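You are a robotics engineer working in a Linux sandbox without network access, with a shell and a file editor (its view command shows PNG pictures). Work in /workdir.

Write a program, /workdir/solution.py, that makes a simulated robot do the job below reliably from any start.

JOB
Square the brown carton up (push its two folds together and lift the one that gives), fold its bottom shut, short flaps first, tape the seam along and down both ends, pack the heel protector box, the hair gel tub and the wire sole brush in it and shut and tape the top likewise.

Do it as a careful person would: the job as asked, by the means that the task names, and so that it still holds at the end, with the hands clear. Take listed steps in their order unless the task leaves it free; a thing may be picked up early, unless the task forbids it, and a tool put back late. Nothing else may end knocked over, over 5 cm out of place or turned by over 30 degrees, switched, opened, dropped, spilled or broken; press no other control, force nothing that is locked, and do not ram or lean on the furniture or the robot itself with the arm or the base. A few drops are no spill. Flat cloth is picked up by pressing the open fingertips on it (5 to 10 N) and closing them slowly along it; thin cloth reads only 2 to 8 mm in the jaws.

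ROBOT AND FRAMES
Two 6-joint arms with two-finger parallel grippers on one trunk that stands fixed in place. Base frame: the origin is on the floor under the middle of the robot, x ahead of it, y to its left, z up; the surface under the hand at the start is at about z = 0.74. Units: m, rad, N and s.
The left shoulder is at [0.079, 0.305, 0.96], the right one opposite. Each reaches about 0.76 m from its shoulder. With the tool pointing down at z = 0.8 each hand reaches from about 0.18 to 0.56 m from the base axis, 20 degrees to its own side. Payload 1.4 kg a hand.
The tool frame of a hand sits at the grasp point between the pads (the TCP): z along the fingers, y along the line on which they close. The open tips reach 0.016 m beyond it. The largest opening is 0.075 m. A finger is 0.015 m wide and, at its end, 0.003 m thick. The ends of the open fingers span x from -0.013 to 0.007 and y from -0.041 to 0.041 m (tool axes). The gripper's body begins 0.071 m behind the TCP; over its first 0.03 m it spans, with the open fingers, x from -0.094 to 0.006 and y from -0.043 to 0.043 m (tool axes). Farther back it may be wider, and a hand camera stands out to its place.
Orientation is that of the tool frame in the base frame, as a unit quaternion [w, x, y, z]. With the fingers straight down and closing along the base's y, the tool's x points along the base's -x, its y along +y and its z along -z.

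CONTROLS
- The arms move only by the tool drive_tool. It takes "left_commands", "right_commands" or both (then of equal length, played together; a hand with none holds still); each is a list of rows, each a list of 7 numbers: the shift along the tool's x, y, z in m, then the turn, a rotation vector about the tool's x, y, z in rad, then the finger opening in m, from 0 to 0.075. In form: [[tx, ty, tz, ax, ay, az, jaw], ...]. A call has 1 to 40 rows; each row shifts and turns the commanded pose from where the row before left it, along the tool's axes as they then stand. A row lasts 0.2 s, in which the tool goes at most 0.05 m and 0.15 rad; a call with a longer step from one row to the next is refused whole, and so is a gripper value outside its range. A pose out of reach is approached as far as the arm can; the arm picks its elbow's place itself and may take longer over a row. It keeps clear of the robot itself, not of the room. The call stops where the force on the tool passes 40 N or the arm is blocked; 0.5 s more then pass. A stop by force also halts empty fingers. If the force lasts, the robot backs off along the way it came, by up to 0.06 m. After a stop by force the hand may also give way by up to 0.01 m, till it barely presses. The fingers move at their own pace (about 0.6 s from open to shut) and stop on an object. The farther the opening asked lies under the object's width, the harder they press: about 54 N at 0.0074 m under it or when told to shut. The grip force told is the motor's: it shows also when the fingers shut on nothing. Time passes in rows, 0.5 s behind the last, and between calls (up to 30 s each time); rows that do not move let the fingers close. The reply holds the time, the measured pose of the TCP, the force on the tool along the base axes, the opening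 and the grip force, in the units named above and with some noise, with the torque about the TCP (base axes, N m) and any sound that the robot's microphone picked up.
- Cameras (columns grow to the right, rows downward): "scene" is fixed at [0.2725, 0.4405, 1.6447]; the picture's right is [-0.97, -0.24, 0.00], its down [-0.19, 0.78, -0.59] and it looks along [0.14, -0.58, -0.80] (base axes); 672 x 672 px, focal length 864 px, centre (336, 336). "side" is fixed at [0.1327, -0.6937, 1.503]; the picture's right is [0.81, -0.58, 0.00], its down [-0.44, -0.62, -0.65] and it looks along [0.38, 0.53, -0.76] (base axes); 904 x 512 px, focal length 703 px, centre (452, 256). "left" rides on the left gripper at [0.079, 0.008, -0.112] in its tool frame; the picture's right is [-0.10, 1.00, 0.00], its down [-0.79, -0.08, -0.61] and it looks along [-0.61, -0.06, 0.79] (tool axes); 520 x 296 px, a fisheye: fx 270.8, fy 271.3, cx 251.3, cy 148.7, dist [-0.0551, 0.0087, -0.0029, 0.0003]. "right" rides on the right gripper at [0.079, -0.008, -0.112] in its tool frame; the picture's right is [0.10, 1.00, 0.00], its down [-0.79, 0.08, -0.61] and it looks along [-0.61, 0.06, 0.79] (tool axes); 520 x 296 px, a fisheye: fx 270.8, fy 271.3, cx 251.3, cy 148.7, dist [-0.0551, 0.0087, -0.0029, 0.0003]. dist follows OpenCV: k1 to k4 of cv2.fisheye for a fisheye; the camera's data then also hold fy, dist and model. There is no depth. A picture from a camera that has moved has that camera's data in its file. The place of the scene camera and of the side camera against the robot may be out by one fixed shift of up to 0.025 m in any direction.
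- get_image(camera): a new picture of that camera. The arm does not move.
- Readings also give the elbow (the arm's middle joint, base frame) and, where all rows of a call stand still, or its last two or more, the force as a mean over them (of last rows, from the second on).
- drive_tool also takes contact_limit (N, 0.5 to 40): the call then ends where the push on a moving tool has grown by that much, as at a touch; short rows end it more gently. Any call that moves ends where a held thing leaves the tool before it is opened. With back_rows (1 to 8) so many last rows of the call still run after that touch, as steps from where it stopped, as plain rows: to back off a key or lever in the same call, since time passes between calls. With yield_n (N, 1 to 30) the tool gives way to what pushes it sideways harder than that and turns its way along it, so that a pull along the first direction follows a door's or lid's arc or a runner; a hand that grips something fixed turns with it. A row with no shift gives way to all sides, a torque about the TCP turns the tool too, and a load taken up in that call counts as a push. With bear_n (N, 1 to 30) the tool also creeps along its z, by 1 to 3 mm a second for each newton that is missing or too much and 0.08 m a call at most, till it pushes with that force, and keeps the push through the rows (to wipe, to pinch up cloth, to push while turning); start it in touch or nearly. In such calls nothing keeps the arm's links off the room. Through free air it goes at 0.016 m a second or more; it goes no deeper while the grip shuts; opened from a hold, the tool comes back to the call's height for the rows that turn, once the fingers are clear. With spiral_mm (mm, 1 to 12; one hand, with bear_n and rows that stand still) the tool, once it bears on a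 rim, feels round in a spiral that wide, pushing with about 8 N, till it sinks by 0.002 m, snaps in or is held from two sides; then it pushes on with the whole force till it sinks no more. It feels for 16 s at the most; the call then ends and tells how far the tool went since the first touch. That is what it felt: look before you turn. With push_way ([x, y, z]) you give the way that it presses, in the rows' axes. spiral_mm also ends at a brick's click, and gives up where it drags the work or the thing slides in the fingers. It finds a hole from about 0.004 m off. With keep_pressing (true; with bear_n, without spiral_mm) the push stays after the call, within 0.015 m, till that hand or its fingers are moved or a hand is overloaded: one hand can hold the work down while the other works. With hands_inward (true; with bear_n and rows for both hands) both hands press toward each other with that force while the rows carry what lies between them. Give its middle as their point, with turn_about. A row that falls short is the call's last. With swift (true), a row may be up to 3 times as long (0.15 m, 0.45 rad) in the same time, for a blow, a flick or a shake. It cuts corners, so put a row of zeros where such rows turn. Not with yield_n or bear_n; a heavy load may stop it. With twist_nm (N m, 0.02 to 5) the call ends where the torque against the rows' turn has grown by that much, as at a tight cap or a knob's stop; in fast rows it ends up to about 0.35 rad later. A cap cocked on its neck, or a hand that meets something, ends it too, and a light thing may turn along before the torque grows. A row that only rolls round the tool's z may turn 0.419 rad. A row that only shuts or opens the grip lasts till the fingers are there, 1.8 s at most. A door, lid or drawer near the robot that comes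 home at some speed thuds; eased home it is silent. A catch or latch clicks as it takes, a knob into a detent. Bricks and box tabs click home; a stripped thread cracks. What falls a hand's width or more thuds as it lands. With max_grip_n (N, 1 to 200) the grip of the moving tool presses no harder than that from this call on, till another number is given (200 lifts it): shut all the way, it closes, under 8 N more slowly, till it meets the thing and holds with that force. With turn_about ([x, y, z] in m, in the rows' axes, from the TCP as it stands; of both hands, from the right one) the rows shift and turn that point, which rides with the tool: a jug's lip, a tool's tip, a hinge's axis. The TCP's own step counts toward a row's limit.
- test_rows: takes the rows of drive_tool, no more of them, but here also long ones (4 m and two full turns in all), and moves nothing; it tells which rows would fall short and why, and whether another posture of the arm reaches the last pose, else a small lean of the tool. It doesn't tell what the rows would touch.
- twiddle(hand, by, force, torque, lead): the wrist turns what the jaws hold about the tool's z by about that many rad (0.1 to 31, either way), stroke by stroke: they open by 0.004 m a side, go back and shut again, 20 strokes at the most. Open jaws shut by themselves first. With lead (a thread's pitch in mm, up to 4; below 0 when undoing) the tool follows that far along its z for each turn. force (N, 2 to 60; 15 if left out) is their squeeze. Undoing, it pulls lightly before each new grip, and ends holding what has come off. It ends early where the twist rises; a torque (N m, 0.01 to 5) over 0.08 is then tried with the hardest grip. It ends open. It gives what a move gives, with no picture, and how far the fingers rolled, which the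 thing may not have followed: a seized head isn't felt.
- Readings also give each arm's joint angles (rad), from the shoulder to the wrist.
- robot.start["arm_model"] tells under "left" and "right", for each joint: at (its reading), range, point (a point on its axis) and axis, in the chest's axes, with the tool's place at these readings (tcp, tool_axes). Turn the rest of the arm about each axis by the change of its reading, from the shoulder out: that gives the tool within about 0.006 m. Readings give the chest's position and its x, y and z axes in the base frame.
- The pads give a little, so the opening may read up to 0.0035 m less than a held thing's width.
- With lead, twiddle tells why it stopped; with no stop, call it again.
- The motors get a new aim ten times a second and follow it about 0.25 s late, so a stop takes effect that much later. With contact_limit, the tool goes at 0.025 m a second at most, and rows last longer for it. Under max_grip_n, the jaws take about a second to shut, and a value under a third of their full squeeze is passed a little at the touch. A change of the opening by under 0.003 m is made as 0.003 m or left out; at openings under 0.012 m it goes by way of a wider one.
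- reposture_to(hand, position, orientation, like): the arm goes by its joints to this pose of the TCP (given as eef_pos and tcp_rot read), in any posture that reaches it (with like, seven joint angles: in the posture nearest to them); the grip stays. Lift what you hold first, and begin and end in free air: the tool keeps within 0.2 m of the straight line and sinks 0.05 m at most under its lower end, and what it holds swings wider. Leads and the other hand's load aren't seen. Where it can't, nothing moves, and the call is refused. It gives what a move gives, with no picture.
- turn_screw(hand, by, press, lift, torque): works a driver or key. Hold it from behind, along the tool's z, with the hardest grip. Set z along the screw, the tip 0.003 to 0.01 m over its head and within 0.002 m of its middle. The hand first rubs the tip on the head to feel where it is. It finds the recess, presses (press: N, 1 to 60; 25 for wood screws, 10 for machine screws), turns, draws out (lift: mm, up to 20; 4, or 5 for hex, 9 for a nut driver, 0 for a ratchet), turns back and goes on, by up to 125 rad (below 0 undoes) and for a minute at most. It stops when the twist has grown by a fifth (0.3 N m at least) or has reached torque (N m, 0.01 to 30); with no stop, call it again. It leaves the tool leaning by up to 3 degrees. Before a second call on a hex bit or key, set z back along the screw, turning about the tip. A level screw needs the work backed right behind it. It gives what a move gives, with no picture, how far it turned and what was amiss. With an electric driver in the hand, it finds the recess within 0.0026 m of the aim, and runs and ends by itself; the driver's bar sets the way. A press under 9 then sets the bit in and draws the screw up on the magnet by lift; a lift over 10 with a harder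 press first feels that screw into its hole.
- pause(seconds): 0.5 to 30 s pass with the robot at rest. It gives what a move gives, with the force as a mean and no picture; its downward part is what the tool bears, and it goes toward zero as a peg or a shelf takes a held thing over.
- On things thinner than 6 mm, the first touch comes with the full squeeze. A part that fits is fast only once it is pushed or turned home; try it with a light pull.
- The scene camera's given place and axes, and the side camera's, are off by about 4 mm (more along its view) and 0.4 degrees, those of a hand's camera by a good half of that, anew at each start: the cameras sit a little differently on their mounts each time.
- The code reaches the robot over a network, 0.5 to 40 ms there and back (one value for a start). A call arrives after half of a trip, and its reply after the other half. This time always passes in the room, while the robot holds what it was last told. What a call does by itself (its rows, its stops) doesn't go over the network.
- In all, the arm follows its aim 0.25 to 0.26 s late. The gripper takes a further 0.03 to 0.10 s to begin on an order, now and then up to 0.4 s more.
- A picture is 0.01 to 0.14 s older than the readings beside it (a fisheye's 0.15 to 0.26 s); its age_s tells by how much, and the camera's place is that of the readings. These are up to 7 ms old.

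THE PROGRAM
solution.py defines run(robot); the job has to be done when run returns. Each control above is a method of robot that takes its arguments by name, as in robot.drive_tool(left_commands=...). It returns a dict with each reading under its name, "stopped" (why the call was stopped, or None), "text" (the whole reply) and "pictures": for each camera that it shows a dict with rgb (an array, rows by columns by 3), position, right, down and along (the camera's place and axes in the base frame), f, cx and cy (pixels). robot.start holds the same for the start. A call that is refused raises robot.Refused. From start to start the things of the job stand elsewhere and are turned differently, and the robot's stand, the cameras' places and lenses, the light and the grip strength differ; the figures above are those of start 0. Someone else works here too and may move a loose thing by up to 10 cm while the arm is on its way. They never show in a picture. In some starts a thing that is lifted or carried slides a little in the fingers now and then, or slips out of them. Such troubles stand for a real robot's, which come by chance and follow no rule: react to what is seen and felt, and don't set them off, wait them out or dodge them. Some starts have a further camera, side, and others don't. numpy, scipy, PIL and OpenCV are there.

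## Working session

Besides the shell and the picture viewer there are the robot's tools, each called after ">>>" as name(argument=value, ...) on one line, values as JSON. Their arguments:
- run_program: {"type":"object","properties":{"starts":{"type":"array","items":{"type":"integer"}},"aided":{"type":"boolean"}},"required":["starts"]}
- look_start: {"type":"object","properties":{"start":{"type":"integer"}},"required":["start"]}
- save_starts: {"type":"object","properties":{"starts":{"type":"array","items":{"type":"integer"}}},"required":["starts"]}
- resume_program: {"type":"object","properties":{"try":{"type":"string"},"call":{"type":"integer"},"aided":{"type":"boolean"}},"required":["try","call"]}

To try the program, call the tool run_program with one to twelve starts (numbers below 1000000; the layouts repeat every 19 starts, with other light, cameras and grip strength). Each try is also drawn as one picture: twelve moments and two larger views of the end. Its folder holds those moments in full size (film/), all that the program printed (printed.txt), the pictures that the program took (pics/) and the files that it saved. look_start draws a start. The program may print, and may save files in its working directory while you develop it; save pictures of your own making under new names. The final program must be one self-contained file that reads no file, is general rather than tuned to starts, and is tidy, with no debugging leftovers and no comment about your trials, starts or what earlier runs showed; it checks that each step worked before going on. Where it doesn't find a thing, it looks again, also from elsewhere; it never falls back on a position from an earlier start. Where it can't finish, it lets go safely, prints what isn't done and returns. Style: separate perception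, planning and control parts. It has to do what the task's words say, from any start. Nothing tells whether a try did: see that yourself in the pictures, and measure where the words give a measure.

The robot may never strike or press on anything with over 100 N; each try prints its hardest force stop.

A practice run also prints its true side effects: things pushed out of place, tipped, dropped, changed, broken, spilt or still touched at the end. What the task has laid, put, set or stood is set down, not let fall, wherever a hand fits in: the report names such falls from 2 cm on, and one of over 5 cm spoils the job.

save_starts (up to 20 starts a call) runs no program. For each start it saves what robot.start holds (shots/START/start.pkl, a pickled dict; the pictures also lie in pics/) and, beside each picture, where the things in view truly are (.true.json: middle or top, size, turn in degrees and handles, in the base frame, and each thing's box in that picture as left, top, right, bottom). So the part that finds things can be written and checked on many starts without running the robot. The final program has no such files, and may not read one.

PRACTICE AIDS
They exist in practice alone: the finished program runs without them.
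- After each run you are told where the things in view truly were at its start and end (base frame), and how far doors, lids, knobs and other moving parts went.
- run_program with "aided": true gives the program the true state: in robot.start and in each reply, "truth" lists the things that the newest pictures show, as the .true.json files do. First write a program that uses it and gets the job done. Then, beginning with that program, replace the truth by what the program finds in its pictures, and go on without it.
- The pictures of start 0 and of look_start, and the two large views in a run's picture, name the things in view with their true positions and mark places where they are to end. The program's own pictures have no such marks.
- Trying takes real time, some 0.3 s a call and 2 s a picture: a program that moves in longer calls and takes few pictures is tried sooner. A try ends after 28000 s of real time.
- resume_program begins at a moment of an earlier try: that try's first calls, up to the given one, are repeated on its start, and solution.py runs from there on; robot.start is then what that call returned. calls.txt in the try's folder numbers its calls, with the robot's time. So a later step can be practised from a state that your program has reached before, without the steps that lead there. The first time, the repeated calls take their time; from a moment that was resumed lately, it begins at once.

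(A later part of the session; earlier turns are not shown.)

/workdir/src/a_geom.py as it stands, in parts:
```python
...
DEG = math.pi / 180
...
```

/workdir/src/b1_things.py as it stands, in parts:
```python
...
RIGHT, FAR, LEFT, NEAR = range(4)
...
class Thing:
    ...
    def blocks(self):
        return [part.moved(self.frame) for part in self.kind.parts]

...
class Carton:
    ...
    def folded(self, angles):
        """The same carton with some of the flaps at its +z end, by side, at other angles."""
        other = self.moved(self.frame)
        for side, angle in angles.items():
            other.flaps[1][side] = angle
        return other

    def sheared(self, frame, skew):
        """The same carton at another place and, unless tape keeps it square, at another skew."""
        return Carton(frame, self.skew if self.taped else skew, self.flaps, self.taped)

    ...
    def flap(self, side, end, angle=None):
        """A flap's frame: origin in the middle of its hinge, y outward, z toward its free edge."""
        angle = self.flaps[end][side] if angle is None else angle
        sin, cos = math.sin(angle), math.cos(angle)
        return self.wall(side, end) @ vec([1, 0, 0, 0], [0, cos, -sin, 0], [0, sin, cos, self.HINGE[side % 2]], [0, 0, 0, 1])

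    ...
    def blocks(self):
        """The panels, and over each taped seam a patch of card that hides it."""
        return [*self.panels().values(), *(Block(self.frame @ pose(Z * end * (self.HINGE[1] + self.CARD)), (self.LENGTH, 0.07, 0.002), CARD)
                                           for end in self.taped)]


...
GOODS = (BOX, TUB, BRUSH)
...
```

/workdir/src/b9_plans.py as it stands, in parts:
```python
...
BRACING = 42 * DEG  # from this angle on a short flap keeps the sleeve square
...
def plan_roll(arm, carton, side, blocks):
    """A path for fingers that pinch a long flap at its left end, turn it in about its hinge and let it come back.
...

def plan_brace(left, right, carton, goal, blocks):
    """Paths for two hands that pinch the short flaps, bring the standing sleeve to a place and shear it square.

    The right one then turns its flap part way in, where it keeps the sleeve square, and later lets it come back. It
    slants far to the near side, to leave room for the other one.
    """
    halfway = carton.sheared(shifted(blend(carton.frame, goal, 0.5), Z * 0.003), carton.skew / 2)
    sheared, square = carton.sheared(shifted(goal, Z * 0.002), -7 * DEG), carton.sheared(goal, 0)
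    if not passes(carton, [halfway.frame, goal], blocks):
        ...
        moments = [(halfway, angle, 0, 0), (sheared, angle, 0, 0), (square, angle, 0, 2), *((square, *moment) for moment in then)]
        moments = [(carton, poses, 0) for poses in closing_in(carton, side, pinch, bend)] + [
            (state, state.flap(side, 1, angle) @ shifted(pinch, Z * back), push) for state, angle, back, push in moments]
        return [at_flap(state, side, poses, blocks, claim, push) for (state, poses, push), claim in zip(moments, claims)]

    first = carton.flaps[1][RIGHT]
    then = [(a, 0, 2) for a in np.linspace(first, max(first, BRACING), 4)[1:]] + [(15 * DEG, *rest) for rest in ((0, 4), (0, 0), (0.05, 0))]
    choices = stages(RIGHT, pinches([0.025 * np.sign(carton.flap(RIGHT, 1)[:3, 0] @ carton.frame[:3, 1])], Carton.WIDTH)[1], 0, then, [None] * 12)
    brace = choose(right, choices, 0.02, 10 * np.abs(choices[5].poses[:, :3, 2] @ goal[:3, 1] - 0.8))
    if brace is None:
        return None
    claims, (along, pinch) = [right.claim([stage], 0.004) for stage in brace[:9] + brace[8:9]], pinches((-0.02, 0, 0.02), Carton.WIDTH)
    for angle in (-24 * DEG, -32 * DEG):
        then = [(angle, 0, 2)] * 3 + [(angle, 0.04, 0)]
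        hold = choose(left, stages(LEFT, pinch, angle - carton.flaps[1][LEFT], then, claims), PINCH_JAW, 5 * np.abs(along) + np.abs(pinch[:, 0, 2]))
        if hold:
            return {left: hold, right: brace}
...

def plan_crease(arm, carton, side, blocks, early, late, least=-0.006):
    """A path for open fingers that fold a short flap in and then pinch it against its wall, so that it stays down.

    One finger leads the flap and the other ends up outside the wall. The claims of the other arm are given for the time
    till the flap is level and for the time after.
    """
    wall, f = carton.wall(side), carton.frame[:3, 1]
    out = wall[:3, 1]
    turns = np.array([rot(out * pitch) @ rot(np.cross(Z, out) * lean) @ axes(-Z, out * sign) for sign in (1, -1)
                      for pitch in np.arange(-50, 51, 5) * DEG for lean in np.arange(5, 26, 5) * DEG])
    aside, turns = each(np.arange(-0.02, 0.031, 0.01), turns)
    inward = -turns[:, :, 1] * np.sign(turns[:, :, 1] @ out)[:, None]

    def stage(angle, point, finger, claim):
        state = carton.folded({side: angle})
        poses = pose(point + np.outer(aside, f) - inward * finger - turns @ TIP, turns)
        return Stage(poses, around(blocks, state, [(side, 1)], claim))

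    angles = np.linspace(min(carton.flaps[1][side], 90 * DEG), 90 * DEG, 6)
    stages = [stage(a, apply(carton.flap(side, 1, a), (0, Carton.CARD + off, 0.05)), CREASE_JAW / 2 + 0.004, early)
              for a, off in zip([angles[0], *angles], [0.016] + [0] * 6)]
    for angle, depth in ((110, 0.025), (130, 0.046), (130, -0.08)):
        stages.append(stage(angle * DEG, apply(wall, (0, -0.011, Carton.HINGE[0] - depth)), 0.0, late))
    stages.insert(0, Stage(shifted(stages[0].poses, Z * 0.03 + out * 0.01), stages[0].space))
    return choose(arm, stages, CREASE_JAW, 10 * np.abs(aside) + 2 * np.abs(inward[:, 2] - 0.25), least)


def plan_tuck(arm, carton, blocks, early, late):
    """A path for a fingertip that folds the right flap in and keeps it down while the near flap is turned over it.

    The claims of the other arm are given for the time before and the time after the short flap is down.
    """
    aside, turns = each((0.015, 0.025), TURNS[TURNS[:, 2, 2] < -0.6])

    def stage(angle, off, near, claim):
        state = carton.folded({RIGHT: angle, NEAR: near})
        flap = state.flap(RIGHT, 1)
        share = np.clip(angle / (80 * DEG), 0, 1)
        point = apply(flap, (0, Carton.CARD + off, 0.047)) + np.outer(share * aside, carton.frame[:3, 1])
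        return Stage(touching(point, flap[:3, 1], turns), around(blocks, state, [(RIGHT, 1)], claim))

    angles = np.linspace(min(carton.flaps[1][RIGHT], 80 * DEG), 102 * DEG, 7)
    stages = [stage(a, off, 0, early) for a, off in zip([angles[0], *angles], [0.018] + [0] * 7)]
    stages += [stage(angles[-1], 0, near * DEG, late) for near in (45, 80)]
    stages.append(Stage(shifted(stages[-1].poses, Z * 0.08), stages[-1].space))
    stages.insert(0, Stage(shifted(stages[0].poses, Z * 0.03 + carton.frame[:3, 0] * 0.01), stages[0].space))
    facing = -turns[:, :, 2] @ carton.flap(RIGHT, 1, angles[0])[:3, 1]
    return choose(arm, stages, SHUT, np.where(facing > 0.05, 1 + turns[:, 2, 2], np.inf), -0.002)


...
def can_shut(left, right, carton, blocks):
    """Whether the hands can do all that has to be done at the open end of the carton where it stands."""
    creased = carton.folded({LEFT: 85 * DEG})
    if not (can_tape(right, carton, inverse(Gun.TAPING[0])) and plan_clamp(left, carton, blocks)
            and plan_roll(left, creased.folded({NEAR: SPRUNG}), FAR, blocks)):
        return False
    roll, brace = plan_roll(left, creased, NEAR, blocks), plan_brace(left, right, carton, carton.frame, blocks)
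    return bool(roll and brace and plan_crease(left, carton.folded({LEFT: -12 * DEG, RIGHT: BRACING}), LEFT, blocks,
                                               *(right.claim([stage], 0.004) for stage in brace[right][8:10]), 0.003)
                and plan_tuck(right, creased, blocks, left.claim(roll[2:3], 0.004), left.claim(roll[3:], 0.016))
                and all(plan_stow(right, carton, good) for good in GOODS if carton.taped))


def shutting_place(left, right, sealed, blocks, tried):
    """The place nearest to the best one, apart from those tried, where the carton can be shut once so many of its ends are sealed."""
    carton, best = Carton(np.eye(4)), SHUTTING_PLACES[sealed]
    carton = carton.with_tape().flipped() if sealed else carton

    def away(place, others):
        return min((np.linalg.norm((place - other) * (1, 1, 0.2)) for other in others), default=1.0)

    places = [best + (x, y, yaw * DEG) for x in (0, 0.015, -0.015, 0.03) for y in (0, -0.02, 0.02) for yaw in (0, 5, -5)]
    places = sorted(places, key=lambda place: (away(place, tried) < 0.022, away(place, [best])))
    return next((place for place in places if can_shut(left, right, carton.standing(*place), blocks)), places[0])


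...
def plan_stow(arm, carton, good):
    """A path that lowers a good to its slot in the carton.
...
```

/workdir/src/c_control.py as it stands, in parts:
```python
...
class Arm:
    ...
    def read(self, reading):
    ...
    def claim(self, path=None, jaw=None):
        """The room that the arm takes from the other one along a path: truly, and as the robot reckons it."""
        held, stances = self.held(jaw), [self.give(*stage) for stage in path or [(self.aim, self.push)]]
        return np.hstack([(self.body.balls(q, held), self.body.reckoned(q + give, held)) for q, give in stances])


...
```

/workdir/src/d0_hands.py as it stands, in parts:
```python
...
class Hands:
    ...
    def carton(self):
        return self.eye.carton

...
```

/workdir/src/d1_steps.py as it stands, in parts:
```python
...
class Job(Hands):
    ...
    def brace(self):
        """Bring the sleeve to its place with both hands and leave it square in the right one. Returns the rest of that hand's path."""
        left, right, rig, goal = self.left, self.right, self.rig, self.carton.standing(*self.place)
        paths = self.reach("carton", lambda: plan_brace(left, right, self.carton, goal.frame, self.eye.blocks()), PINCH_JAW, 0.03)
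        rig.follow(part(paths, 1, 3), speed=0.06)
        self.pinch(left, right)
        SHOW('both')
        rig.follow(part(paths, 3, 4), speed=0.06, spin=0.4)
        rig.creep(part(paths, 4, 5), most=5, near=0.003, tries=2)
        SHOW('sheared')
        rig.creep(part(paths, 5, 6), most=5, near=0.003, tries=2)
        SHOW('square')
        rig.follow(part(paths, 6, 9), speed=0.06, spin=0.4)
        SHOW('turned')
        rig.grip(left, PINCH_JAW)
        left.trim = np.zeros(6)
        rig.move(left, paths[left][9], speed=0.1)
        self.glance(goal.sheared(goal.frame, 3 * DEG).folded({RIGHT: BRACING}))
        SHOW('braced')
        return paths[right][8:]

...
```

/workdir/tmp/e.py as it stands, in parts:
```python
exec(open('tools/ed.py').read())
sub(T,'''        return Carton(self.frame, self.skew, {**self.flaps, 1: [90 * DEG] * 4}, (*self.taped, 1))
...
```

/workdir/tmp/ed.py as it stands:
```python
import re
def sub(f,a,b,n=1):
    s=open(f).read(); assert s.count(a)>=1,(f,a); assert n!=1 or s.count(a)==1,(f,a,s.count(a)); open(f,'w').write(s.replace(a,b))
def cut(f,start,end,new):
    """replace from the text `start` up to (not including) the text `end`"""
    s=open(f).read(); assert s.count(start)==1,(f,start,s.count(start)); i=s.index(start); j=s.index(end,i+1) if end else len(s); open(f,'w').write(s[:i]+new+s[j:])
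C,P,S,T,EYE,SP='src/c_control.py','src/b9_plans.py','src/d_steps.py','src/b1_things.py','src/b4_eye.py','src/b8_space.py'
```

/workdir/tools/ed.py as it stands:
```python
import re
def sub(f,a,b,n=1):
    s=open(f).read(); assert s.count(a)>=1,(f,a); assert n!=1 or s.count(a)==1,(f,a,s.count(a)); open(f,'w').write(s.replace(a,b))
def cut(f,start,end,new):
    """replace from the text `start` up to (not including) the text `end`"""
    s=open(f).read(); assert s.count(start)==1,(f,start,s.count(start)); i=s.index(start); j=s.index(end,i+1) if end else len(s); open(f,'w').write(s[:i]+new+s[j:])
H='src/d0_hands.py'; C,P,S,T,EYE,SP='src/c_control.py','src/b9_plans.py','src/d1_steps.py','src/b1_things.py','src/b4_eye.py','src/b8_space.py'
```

```bash
cd /workdir && python3 - <<'EOF'
exec(open('tools/ed.py').read())
sub(P,"def plan_brace(left, right, carton, goal, blocks):","def plan_brace(left, right, carton, goal, blocks, slant):")
sub(P,"@ goal[:3, 1] - 0.8))","@ goal[:3, 1] - slant))")
sub(P,"early, late, least=-0.006):","early, late, least=-0.012):")
sub(P,'''def plan_tuck(arm, carton, blocks, early, late):''','''def plan_roomy_brace(left, right, carton, goal, blocks):
    """Paths for bracing the sleeve at a place that leave the left hand room to crease its flap."""
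    braced = carton.sheared(goal, 0).folded({LEFT: -8 * DEG, RIGHT: BRACING})
    for least, slant in ((0.002, 0.8), (0.002, 0.87), (-0.005, 0.8), (-0.005, 0.87)):
        brace = plan_brace(left, right, carton, goal, blocks, slant)
        if brace and plan_crease(left, braced, LEFT, blocks, *(right.claim([stage], 0.004) for stage in brace[right][8:10]), least):
            return brace
    return None


def plan_tuck(arm, carton, blocks, early, late):''')
cut(P,"    roll, brace = plan_roll(left, creased, NEAR, blocks)","\n\ndef shutting_place",'''    roll = plan_roll(left, creased, NEAR, blocks)
    return bool(roll and plan_tuck(right, creased, blocks, left.claim(roll[2:3], 0.004), left.claim(roll[3:], 0.016))
                and all(plan_stow(right, carton, good) for good in GOODS if carton.taped)
                and plan_roomy_brace(left, right, carton, carton.frame, blocks))
''')
sub(S,"lambda: plan_brace(left, right, self.carton, goal.frame, self.eye.blocks())","lambda: plan_roomy_brace(left, right, self.carton, goal.frame, self.eye.blocks())")
EOF
sed -n '/^def can_shut/,/^def shutting_place/p' src/b9_plans.py; (timeout 540 python3 -u tools/dry.py 80 107 $(seq 92 103) > tmp/d1.txt 2>&1 &  timeout 540 python3 -u tools/dry.py $(seq 108 121) > tmp/d2.txt 2>&1; wait); cat tmp/d1.txt tmp/d2.txt | grep -v "^A step" | sed 's/\[relay [a-z]*\]//g; s/calls.*cpu/cpu/; s/{.*//' | cut -c1-170
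```

```text
def can_shut(left, right, carton, blocks):
    """Whether the hands can do all that has to be done at the open end of the carton where it stands."""
    creased = carton.folded({LEFT: 85 * DEG})
    if not (can_tape(right, carton, inverse(Gun.TAPING[0])) and plan_clamp(left, carton, blocks)
            and plan_roll(left, creased.folded({NEAR: SPRUNG}), FAR, blocks)):
        return False
    roll = plan_roll(left, creased, NEAR, blocks)
    return bool(roll and plan_tuck(right, creased, blocks, left.claim(roll[2:3], 0.004), left.claim(roll[3:], 0.016))
                and all(plan_stow(right, carton, good) for good in GOODS if carton.taped)
                and plan_roomy_brace(left, right, carton, carton.frame, blocks))


def shutting_place(left, right, sealed, blocks, tried):
80 (-4 -3 6) (4 -1 4) [moved gun (77 -53)][] 394 cpu 28 
107 (6 -3 2) (1 -1 2) [moved wire (85 -34)][moved wire (19 73)][] 388 cpu 30 
92 (-4 -1 3) (-2 1 -0) [moved wire (72 -31)]A step did not work: the wire sole brush is not where it was
   @t421.1000000000002 pack>relay>take>take 
[] 408 cpu 33 
93 (2 1 -2) (5 -4 2) [moved gun (55 52)][moved gun (33 3)][] 400 cpu 41 
94 (1 1 -0) (-1 0 -0) [moved gun (97 16)]A step did not work: the gun is not where it was
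   @t526.3999999999995 shut>tape>take>take 
[moved gun (34 41)][] 383 cpu 26 
95 (0 -1 4) (1 1 -4) [moved wire (-8 -82)][] 378 cpu 28 
96 (-6 -1 4) (-0 1 4) [] 388 cpu 31 
97 (-3 -3 -2) (4 2 -5) [moved gun (66 49)]A step did not work: the gun is not where it was
   @t200.5000000000001 shut>tape>take>take 
[] 407 cpu 28 
98 (2 1 3) (-2 6 1) [moved gun (83 4)][moved gun (90 -18)]   @t508.79999999999967 shut>tape>move_gun>take>take>reach>approach the hands cannot get there
The carton has to stand elsewhere: the hands cannot get there
   @t522.3999999999997 shut>tape>move_gun>take>take>reach>approach the hands cannot get there
The carton has to stand elsewhere: the hands cannot get there
   @t530.2999999999998 shut>tape>move_gun>take>take>reach>approach the hands cannot get there
   @t543.0999999999998 shut>tape>move_gun>take>take>reach>approach the hands cannot get there
   @t547.3999999999997 nudge>first_plan no hand can push the carton on
   @t549.6999999999997 shut>tape>move_gun>take>take>reach>approach the hands cannot get there
   @t553.9999999999997 nudge>first_plan no hand can push the carton on
GIVEN UP
99 (2 -4 4) (2 0 1) [moved heel (-12 91)][moved gun (59 -37)][] 384 cpu 28 
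100 (2 -2 3) (-1 -2 4) [moved gun (30 -38)][] 392 cpu 33 
101 (2 -1 1) (1 -0 -4) [moved cart (33 -4)][moved gun (9 97)][] 378 cpu 24 
102 (-3 -1 2) (-4 2 6) [moved gun (64 -44)][moved wire (-56 -31)]A step did not work: the wire sole brush is not where it was
   @t426.70000000000005 pack>relay>take>take 
[] 394 cpu 22 
103 (-4 2 -4) (1 4 1) [moved gun (25 71)][] 400 cpu 28 
108 (-4 2 3) (1 6 0) [moved gun (69 -32)][] 388 cpu 26 
109 (-4 2 1) (-0 3 -1) [moved gun (11 53)][moved gun (48 66)][] 389 cpu 32 
110 (-0 -3 -0) (4 3 -0) [moved heel (82 -36)][moved gun (15 27)][] 388 cpu 32 
111 (-2 0 6) (-5 2 -3) [moved gun (0 65)][] 400 cpu 30 
112 (1 -2 6) (6 1 3) [moved gun (34 -30)][moved gun (22 26)][] 401 cpu 38 
113 (-7 2 6) (4 0 -2) [moved heel (91 36)][moved hair (31 -94)][] 376 cpu 28 
114 (3 3 1) (3 0 -3) [moved cart (-2 39)][moved wire (54 -57)][] 384 cpu 31 
115 (3 0 -2) (1 1 0) [moved gun (5 52)][] 400 cpu 31 
116 (-5 -0 3) (-3 -1 -1) [moved hair (-27 93)][moved wire (-15 33)]A step did not work: the wire sole brush is not where it was
   @t454.99999999999994 pack>take>take 
[] 407 cpu 25 
117 (5 -1 -1) (-1 0 -3) [moved gun (31 26)][moved gun (62 9)][] 386 cpu 26 
118 (-6 1 -1) (3 0 -2) [moved hair (88 47)][moved gun (68 -16)][] 374 cpu 26 
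119 (-1 0 1) (-0 -0 -6) [moved gun (60 7)][] 378 cpu 24 
120 (-2 4 -2) (-1 -1 -3) [] 376 cpu 22 
121 (-3 3 1) (-5 -1 -0) [moved gun (41 -30)][moved wire (-9 95)]A step did not work: the wire sole brush is not where it was
   @t424.9000000000002 pack>relay>take>take 
[] 410 cpu 27 
```

```bash
cd /workdir && wc -l src/* && cat tools/mk.sh && cat exp/all.py && cat tools/final.py && ls runs | tail -8
```

```text
   193 src/a_geom.py
    80 src/b0_camera.py
   261 src/b1_things.py
   131 src/b2_sight.py
   229 src/b3_belief.py
   245 src/b4_eye.py
   157 src/b8_space.py
   614 src/b9_plans.py
   235 src/c_control.py
   218 src/d0_hands.py
   492 src/d1_steps.py
   246 src/dbg.py
     8 src/e0_run.txt
  3109 total
#!/bin/bash
# usage: mk.sh exp/foo.py  -> builds an experiment as solution.py
cd /workdir
cat $(ls src/[a-d]*_*.py | LC_ALL=C sort) src/dbg.py "$@" > solution.py
python3 -m py_compile solution.py
def run(robot):
    CTX.update(most=4,upto=99)
    j=get_job(robot)
    try: builtins.print('LEFT',j.do()[:1])
    except SystemExit: builtins.print('stopped at task',SKIP())
"""builds the dev-free program: final.py [out]"""
import glob,re,sys,py_compile
s=''.join(open(f).read() for f in sorted(glob.glob('/workdir/src/[a-d]*_*.py')))+open('/workdir/src/e0_run.txt').read()
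out=[]
for l in s.split('\n'):
    t=l.strip()
    if re.match(r'(if look: )?(DBG2?|SHOW|MARK|GOOD|WHERE|PASSED|ROLLER)\(',t) or t.startswith(('arm.note =','places[-1].rating')) or 'SKIP()' in t: continue
    out.append(l)
f=sys.argv[1] if len(sys.argv)>1 else '/workdir/solution.py'
open(f,'w').write('\n'.join(out)); py_compile.compile(f,doraise=True)
print(f,len(out),'lines; longest',max(map(len,out)))
104_start33
104_start34
104_start35
104_start36
105_start22
105_start37
105_start45
105_start50
```

```bash
cd /workdir && tools/mk.sh exp/all.py && wc solution.py
```

```text
  3106  19838 164125 solution.py
```

>>> run_program(starts=[56,64,41,44], aided=true)

```text
start 56: the program ran to its end; ended at 974 s after 874 calls; force stops 1, the hardest at 40 N; side effects: none; picture: runs/106_start56/film.png
truly, at the start (base frame, m): brown carton middle [0.323, -0.25, 0.742], turned -86.0 degrees; heel protector box middle [0.449, 0.093, 0.764], turned 87.0 degrees; brown carton inside top [0.281, -0.253, 0.808], turned -86.0 degrees; hair gel tub middle [0.368, 0.036, 0.766], turned 84.0 degrees; wire sole brush middle [0.293, 0.084, 0.761], turned 81.0 degrees; brown carton left wall middle [0.32, -0.215, 0.748], turned to 2.0 degrees (shut 90.0, open 0.0); brown carton left bottom flap middle [0.243, -0.221, 0.748], turned to 0.0 degrees (shut 90.0, open 0.0); brown carton front bottom flap middle [0.242, -0.256, 0.742], turned to 0.0 degrees (shut 90.0, open 0.0); brown carton left top flap middle [0.398, -0.21, 0.748], turned to 0.0 degrees (shut 90.0, open 0.0); goods board middle [0.375, 0.075, 0.744], turned 84.0 degrees; brown carton back wall middle [0.332, -0.38, 0.75], turned to 178.0 degrees (shut 90.0, open 0.0); brown carton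 front top flap middle [0.404, -0.244, 0.742], turned to 0.0 degrees (shut 90.0, open 0.0); brown carton back bottom flap middle [0.251, -0.386, 0.75], turned to 0.0 degrees (shut 90.0, open 0.0); brown carton back top flap middle [0.413, -0.374, 0.75], turned to 0.0 degrees (shut 90.0, open 0.0); brown carton right wall middle [0.335, -0.415, 0.744], turned to 2.0 degrees (shut 90.0, open 0.0); brown carton right bottom flap middle [0.258, -0.42, 0.744], turned to -0.0 degrees (shut 90.0, open 0.0)
truly, at the end (base frame, m): brown carton middle [0.526, -0.184, 0.79], turned -56.0 degrees; red tape gun middle [0.425, -0.554, 0.769], turned -22.0 degrees; goods board middle [0.383, 0.075, 0.744], turned 85.0 degrees; brown carton back wall middle [0.415, -0.259, 0.79], turned to 90.2 degrees (shut 90.0, open 0.0); brown carton back top flap middle [0.442, -0.24, 0.838], turned to 90.0 degrees (shut 90.0, open 0.0); brown carton right top flap middle [0.509, -0.278, 0.834], turned to 89.7 degrees (shut 90.0, open 0.0); brown carton right wall middle [0.527, -0.306, 0.79], turned to 89.8 degrees (shut 90.0, open 0.0); brown carton front top flap middle [0.498, -0.202, 0.838], turned to 90.1 degrees (shut 90.0, open 0.0); brown carton left top flap middle [0.432, -0.164, 0.834], turned to 89.7 degrees (shut 90.0, open 0.0)
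truly, parts that move: brown carton left wall turns from 90 (shut) to 0 (open) degrees: 2 at the start, 2 to 135 on the way, 89.8 at the end; brown carton left bottom flap turns from 90 (shut) to 0 (open) degrees: 0 at the start, -23.4 to 156.7 on the way, 89.6 at the end; brown carton front bottom flap turns from 90 (shut) to 0 (open) degrees: 0 at the start, -0.7 to 90.4 on the way, 89.8 at the end; brown carton left top flap turns from 90 (shut) to 0 (open) degrees: 0 at the start, -23.1 to 158.7 on the way, 89.7 at the end; brown carton back wall turns from 90 (shut) to 0 (open) degrees: 178 at the start, 45 to 178 on the way, 90.2 at the end; brown carton front top flap turns from 90 (shut) to 0 (open) degrees: 0 at the start, -14.7 to 90.1 on the way, 90.1 at the end; brown carton back bottom flap turns from 90 (shut) to 0 (open) degrees: 0 at the start, -19.6 to 90.4 on the way, 90 at the end; brown carton back top flap turns from 90 (shut) to 0 (open) degrees: 0 at the start, -0.3 to 90.1 on the way, 90 at the end
LEFT []

start 64: the program did not end by itself; ended at 399 s after 375 calls; force stops 1, the hardest at 40 N; side effects: tape gun is still touched; picture: runs/106_start64/film.png
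truly, at the start (base frame, m): brown carton middle [0.346, -0.212, 0.742], turned -65.0 degrees; heel protector box middle [0.439, 0.009, 0.764], turned 12.0 degrees; brown carton inside top [0.307, -0.23, 0.808], turned -65.0 degrees; hair gel tub middle [0.363, 0.072, 0.766], turned 9.0 degrees; wire sole brush middle [0.389, 0.157, 0.761], turned 6.0 degrees; brown carton back bottom flap middle [0.327, -0.365, 0.75], turned to 0.0 degrees (shut 90.0, open 0.0); brown carton back wall middle [0.401, -0.33, 0.75], turned to 178.0 degrees (shut 90.0, open 0.0); brown carton right bottom flap middle [0.346, -0.395, 0.744], turned to -0.0 degrees (shut 90.0, open 0.0); brown carton right wall middle [0.416, -0.362, 0.744], turned to 2.0 degrees (shut 90.0, open 0.0); brown carton front bottom flap middle [0.272, -0.247, 0.742], turned to 0.0 degrees (shut 90.0, open 0.0); brown carton left bottom flap middle [0.261, -0.213, 0.748], turned to 0.0 degrees (shut 90.0, open 0.0); brown carton back top flap middle [0.474, -0.296, 0.75], turned to 0.0 degrees (shut 90.0, open 0.0); brown carton left wall middle [0.331, -0.181, 0.748], turned to 2.0 degrees (shut 90.0, open 0.0); brown carton front top flap middle [0.419, -0.178, 0.742], turned to 0.0 degrees (shut 90.0, open 0.0); brown carton left top flap middle [0.401, -0.148, 0.748], turned to 0.0 degrees (shut 90.0, open 0.0); red tape gun middle [0.379, -0.569, 0.769], turned -11.0 degrees
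truly, at the end (base frame, m): brown carton middle [0.371, -0.258, 0.854], turned -54.0 degrees; heel protector box middle [0.439, 0.009, 0.764], turned 12.0 degrees; brown carton inside top [0.425, -0.219, 0.896], turned -54.0 degrees; hair gel tub middle [0.363, 0.072, 0.766], turned 9.0 degrees; wire sole brush middle [0.389, 0.157, 0.761], turned 6.0 degrees; red tape gun middle [0.29, -0.043, 0.985], turned -52.0 degrees; brown carton left wall middle [0.365, -0.137, 0.854], turned to 89.5 degrees (shut 90.0, open 0.0); brown carton left bottom flap middle [0.385, -0.164, 0.898], turned to 89.7 degrees (shut 90.0, open 0.0); brown carton left top flap middle [0.366, -0.137, 0.777], turned to 1.1 degrees (shut 90.0, open 0.0); brown carton front bottom flap middle [0.398, -0.239, 0.902], turned to 90.0 degrees (shut 90.0, open 0.0); brown carton back bottom flap middle [0.453, -0.2, 0.902], turned to 89.7 degrees (shut 90.0, open 0.0); goods board middle [0.403, 0.076, 0.744], turned 9.0 degrees; brown carton back wall middle [0.48, -0.18, 0.854], turned to 90.5 degrees (shut 90.0, open 0.0); brown carton right bottom flap middle [0.466, -0.275, 0.898], turned to 89.7 degrees (shut 90.0, open 0.0); brown carton front top flap middle [0.371, -0.258, 0.773], turned to 0.7 degrees (shut 90.0, open 0.0); brown carton back top flap middle [0.479, -0.181, 0.773], turned to 0.5 degrees (shut 90.0, open 0.0)
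truly, parts that move: brown carton back bottom flap turns from 90 (shut) to 0 (open) degrees: 0 at the start, -21.2 to 90.4 on the way, 89.7 at the end; brown carton back wall turns from 90 (shut) to 0 (open) degrees: 178 at the start, 45 to 178 on the way, 90.5 at the end; brown carton right bottom flap turns from 90 (shut) to 0 (open) degrees: -0 at the start, -2.6 to 99 on the way, 89.7 at the end; brown carton right wall turns from 90 (shut) to 0 (open) degrees: 2 at the start, 2 to 135 on the way, 89.5 at the end; brown carton front bottom flap turns from 90 (shut) to 0 (open) degrees: 0 at the start, -0.3 to 90.4 on the way, 90 at the end; brown carton left bottom flap turns from 90 (shut) to 0 (open) degrees: 0 at the start, -23 to 158.8 on the way, 89.7 at the end; brown carton back top flap turns from 90 (shut) to 0 (open) degrees: 0 at the start, -0.7 to 1.5 on the way, 0.5 at the end; brown carton left wall turns from 90 (shut) to 0 (open) degrees: 2 at the start, 2 to 135 on the way, 89.5 at the end

start 41: the program ran to its end; ended at 1128 s after 1072 calls; force stops 0; side effects: none; picture: runs/106_start41/film.png
truly, at the start (base frame, m): brown carton middle [0.327, -0.109, 0.742], turned -89.0 degrees; heel protector box middle [0.4, 0.227, 0.764], turned 126.0 degrees; brown carton inside top [0.285, -0.11, 0.808], turned -89.0 degrees; hair gel tub middle [0.372, 0.131, 0.766], turned 123.0 degrees; wire sole brush middle [0.284, 0.122, 0.761], turned 120.0 degrees; goods board middle [0.353, 0.167, 0.744], turned 123.0 degrees; brown carton back wall middle [0.329, -0.239, 0.75], turned to 178.0 degrees (shut 90.0, open 0.0); brown carton back bottom flap middle [0.248, -0.24, 0.75], turned to 0.0 degrees (shut 90.0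, open 0.0); brown carton front bottom flap middle [0.246, -0.111, 0.742], turned to 0.0 degrees (shut 90.0, open 0.0); brown carton left wall middle [0.326, -0.074, 0.748], turned to 2.0 degrees (shut 90.0, open 0.0); brown carton left bottom flap middle [0.249, -0.075, 0.748], turned to 0.0 degrees (shut 90.0, open 0.0); brown carton right wall middle [0.33, -0.274, 0.744], turned to 2.0 degrees (shut 90.0, open 0.0); brown carton right bottom flap middle [0.253, -0.275, 0.744], turned to -0.0 degrees (shut 90.0, open 0.0); brown carton back top flap middle [0.411, -0.237, 0.75], turned to 0.0 degrees (shut 90.0, open 0.0); brown carton front top flap middle [0.408, -0.107, 0.742], turned to 0.0 degrees (shut 90.0, open 0.0); brown carton left top flap middle [0.404, -0.072, 0.748], turned to 0.0 degrees (shut 90.0, open 0.0)
truly, at the end (base frame, m): brown carton middle [0.524, -0.174, 0.79], turned -55.0 degrees; red tape gun middle [0.414, -0.702, 0.767], turned 71.0 degrees; goods board middle [0.354, 0.167, 0.744], turned 123.0 degrees; washing basket middle [0.66, 0.327, 0.785], turned 180.0 degrees; white t-shirt middle [0.672, 0.32, 0.781], its own corners (two of the hem, then the upper outer ends) [[0.676, 0.4, 0.745], [0.695, 0.32, 0.745], [0.571, 0.303, 0.745], [0.743, 0.378, 0.747]], the middle of its top edge [0.612, 0.235, 0.746], 16% lying open; brown carton back wall middle [0.416, -0.253, 0.79], turned to 91.3 degrees (shut 90.0, open 0.0); brown carton back top flap middle [0.443, -0.234, 0.838], turned to 90.0 degrees (shut 90.0, open 0.0); brown carton right top flap middle [0.509, -0.27, 0.834], turned to 89.7 degrees (shut 90.0, open 0.0); brown carton right wall middle [0.528, -0.297, 0.79], turned to 88.7 degrees (shut 90.0, open 0.0);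 brown carton front top flap middle [0.497, -0.193, 0.838], turned to 90.1 degrees (shut 90.0, open 0.0)
truly, parts that move: brown carton back wall turns from 90 (shut) to 0 (open) degrees: 178 at the start, 45 to 178 on the way, 91.3 at the end; brown carton back bottom flap turns from 90 (shut) to 0 (open) degrees: 0 at the start, -19.6 to 90.4 on the way, 90 at the end; brown carton front bottom flap turns from 90 (shut) to 0 (open) degrees: 0 at the start, -0.4 to 90.4 on the way, 90 at the end; brown carton left wall turns from 90 (shut) to 0 (open) degrees: 2 at the start, 2 to 135 on the way, 88.7 at the end; brown carton left bottom flap turns from 90 (shut) to 0 (open) degrees: 0 at the start, -23.4 to 161.4 on the way, 89.6 at the end; brown carton right wall turns from 90 (shut) to 0 (open) degrees: 2 at the start, 2 to 135 on the way, 88.7 at the end; brown carton right bottom flap turns from 90 (shut) to 0 (open) degrees: -0 at the start, -1.8 to 98.7 on the way, 89.6 at the end; brown carton back top flap turns from 90 (shut) to 0 (open) degrees: 0 at the start, -0.9 to 90.1 on the way, 90 at the end
stopped at task 9

start 44: the program ran to its end; ended at 575 s after 511 calls; force stops 0; side effects: none; picture: runs/106_start44/film.png
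truly, at the start (base frame, m): brown carton middle [0.396, -0.23, 0.742], turned -60.0 degrees; heel protector box middle [0.484, 0.194, 0.764], turned 114.0 degrees; brown carton inside top [0.36, -0.251, 0.808], turned -60.0 degrees; hair gel tub middle [0.438, 0.106, 0.766], turned 111.0 degrees; wire sole brush middle [0.35, 0.114, 0.761], turned 108.0 degrees; brown carton left bottom flap middle [0.312, -0.238, 0.748], turned to 0.0 degrees (shut 90.0, open 0.0); brown carton front bottom flap middle [0.326, -0.271, 0.742], turned to 0.0 degrees (shut 90.0, open 0.0); brown carton left wall middle [0.378, -0.199, 0.748], turned to 2.0 degrees (shut 90.0, open 0.0); brown carton back bottom flap middle [0.391, -0.383, 0.75], turned to 0.0 degrees (shut 90.0, open 0.0); brown carton left top flap middle [0.445, -0.16, 0.748], turned to 0.0 degrees (shut 90.0, open 0.0); brown carton front top flap middle [0.466, -0.189, 0.742], turned to 0.0 degrees (shut 90.0, open 0.0); brown carton back wall middle [0.462, -0.342, 0.75], turned to 178.0 degrees (shut 90.0, open 0.0); brown carton right bottom flap middle [0.412, -0.411, 0.744], turned to -0.0 degrees (shut 90.0, open 0.0); goods board middle [0.426, 0.144, 0.744], turned 111.0 degrees; brown carton back top flap middle [0.532, -0.301, 0.75], turned to 0.0 degrees (shut 90.0, open 0.0); red tape gun middle [0.438, -0.598, 0.769], turned -20.0 degrees
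truly, at the end (base frame, m): brown carton middle [0.366, -0.225, 0.875], turned -101.0 degrees; heel protector box middle [0.484, 0.194, 0.764], turned 114.0 degrees; hair gel tub middle [0.438, 0.106, 0.766], turned 111.0 degrees; wire sole brush middle [0.35, 0.114, 0.761], turned 108.0 degrees; brown carton front top flap middle [0.286, -0.21, 0.875], turned to 0.7 degrees (shut 90.0, open 0.0); brown carton right top flap middle [0.271, -0.312, 0.809], turned to 0.0 degrees (shut 90.0, open 0.0); brown carton front bottom flap middle [0.413, -0.234, 0.842], turned to 90.2 degrees (shut 90.0, open 0.0); brown carton right wall middle [0.347, -0.326, 0.808], turned to 89.7 degrees (shut 90.0, open 0.0); brown carton left top flap middle [0.308, -0.111, 0.808], turned to 0.0 degrees (shut 90.0, open 0.0); brown carton left wall middle [0.384, -0.126, 0.808], turned to 89.7 degrees (shut 90.0, open 0.0); brown carton back top flap middle [0.286, -0.211, 0.742], turned to 1.2 degrees (shut 90.0, open 0.0); brown carton back wall middle [0.366, -0.226, 0.742], turned to 90.3 degrees (shut 90.0, open 0.0); goods board middle [0.426, 0.144, 0.744], turned 111.0 degrees
truly, parts that move: brown carton left bottom flap turns from 90 (shut) to 0 (open) degrees: 0 at the start, -23.3 to 155 on the way, 90 at the end; brown carton front bottom flap turns from 90 (shut) to 0 (open) degrees: 0 at the start, -0.2 to 90.4 on the way, 90.2 at the end; brown carton left wall turns from 90 (shut) to 0 (open) degrees: 2 at the start, 2 to 135 on the way, 89.7 at the end; brown carton back bottom flap turns from 90 (shut) to 0 (open) degrees: 0 at the start, -20 to 90.4 on the way, 90.3 at the end; brown carton left top flap turns from 90 (shut) to 0 (open) degrees: 0 at the start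, 0 to 0 on the way, 0 at the end; brown carton front top flap turns from 90 (shut) to 0 (open) degrees: 0 at the start, -0.6 to 1.5 on the way, 0.7 at the end; brown carton back wall turns from 90 (shut) to 0 (open) degrees: 178 at the start, 45 to 178 on the way, 90.3 at the end; brown carton right bottom flap turns from 90 (shut) to 0 (open) degrees: -0 at the start, -3.1 to 101.2 on the way, 90 at the end
stopped at task 4
```

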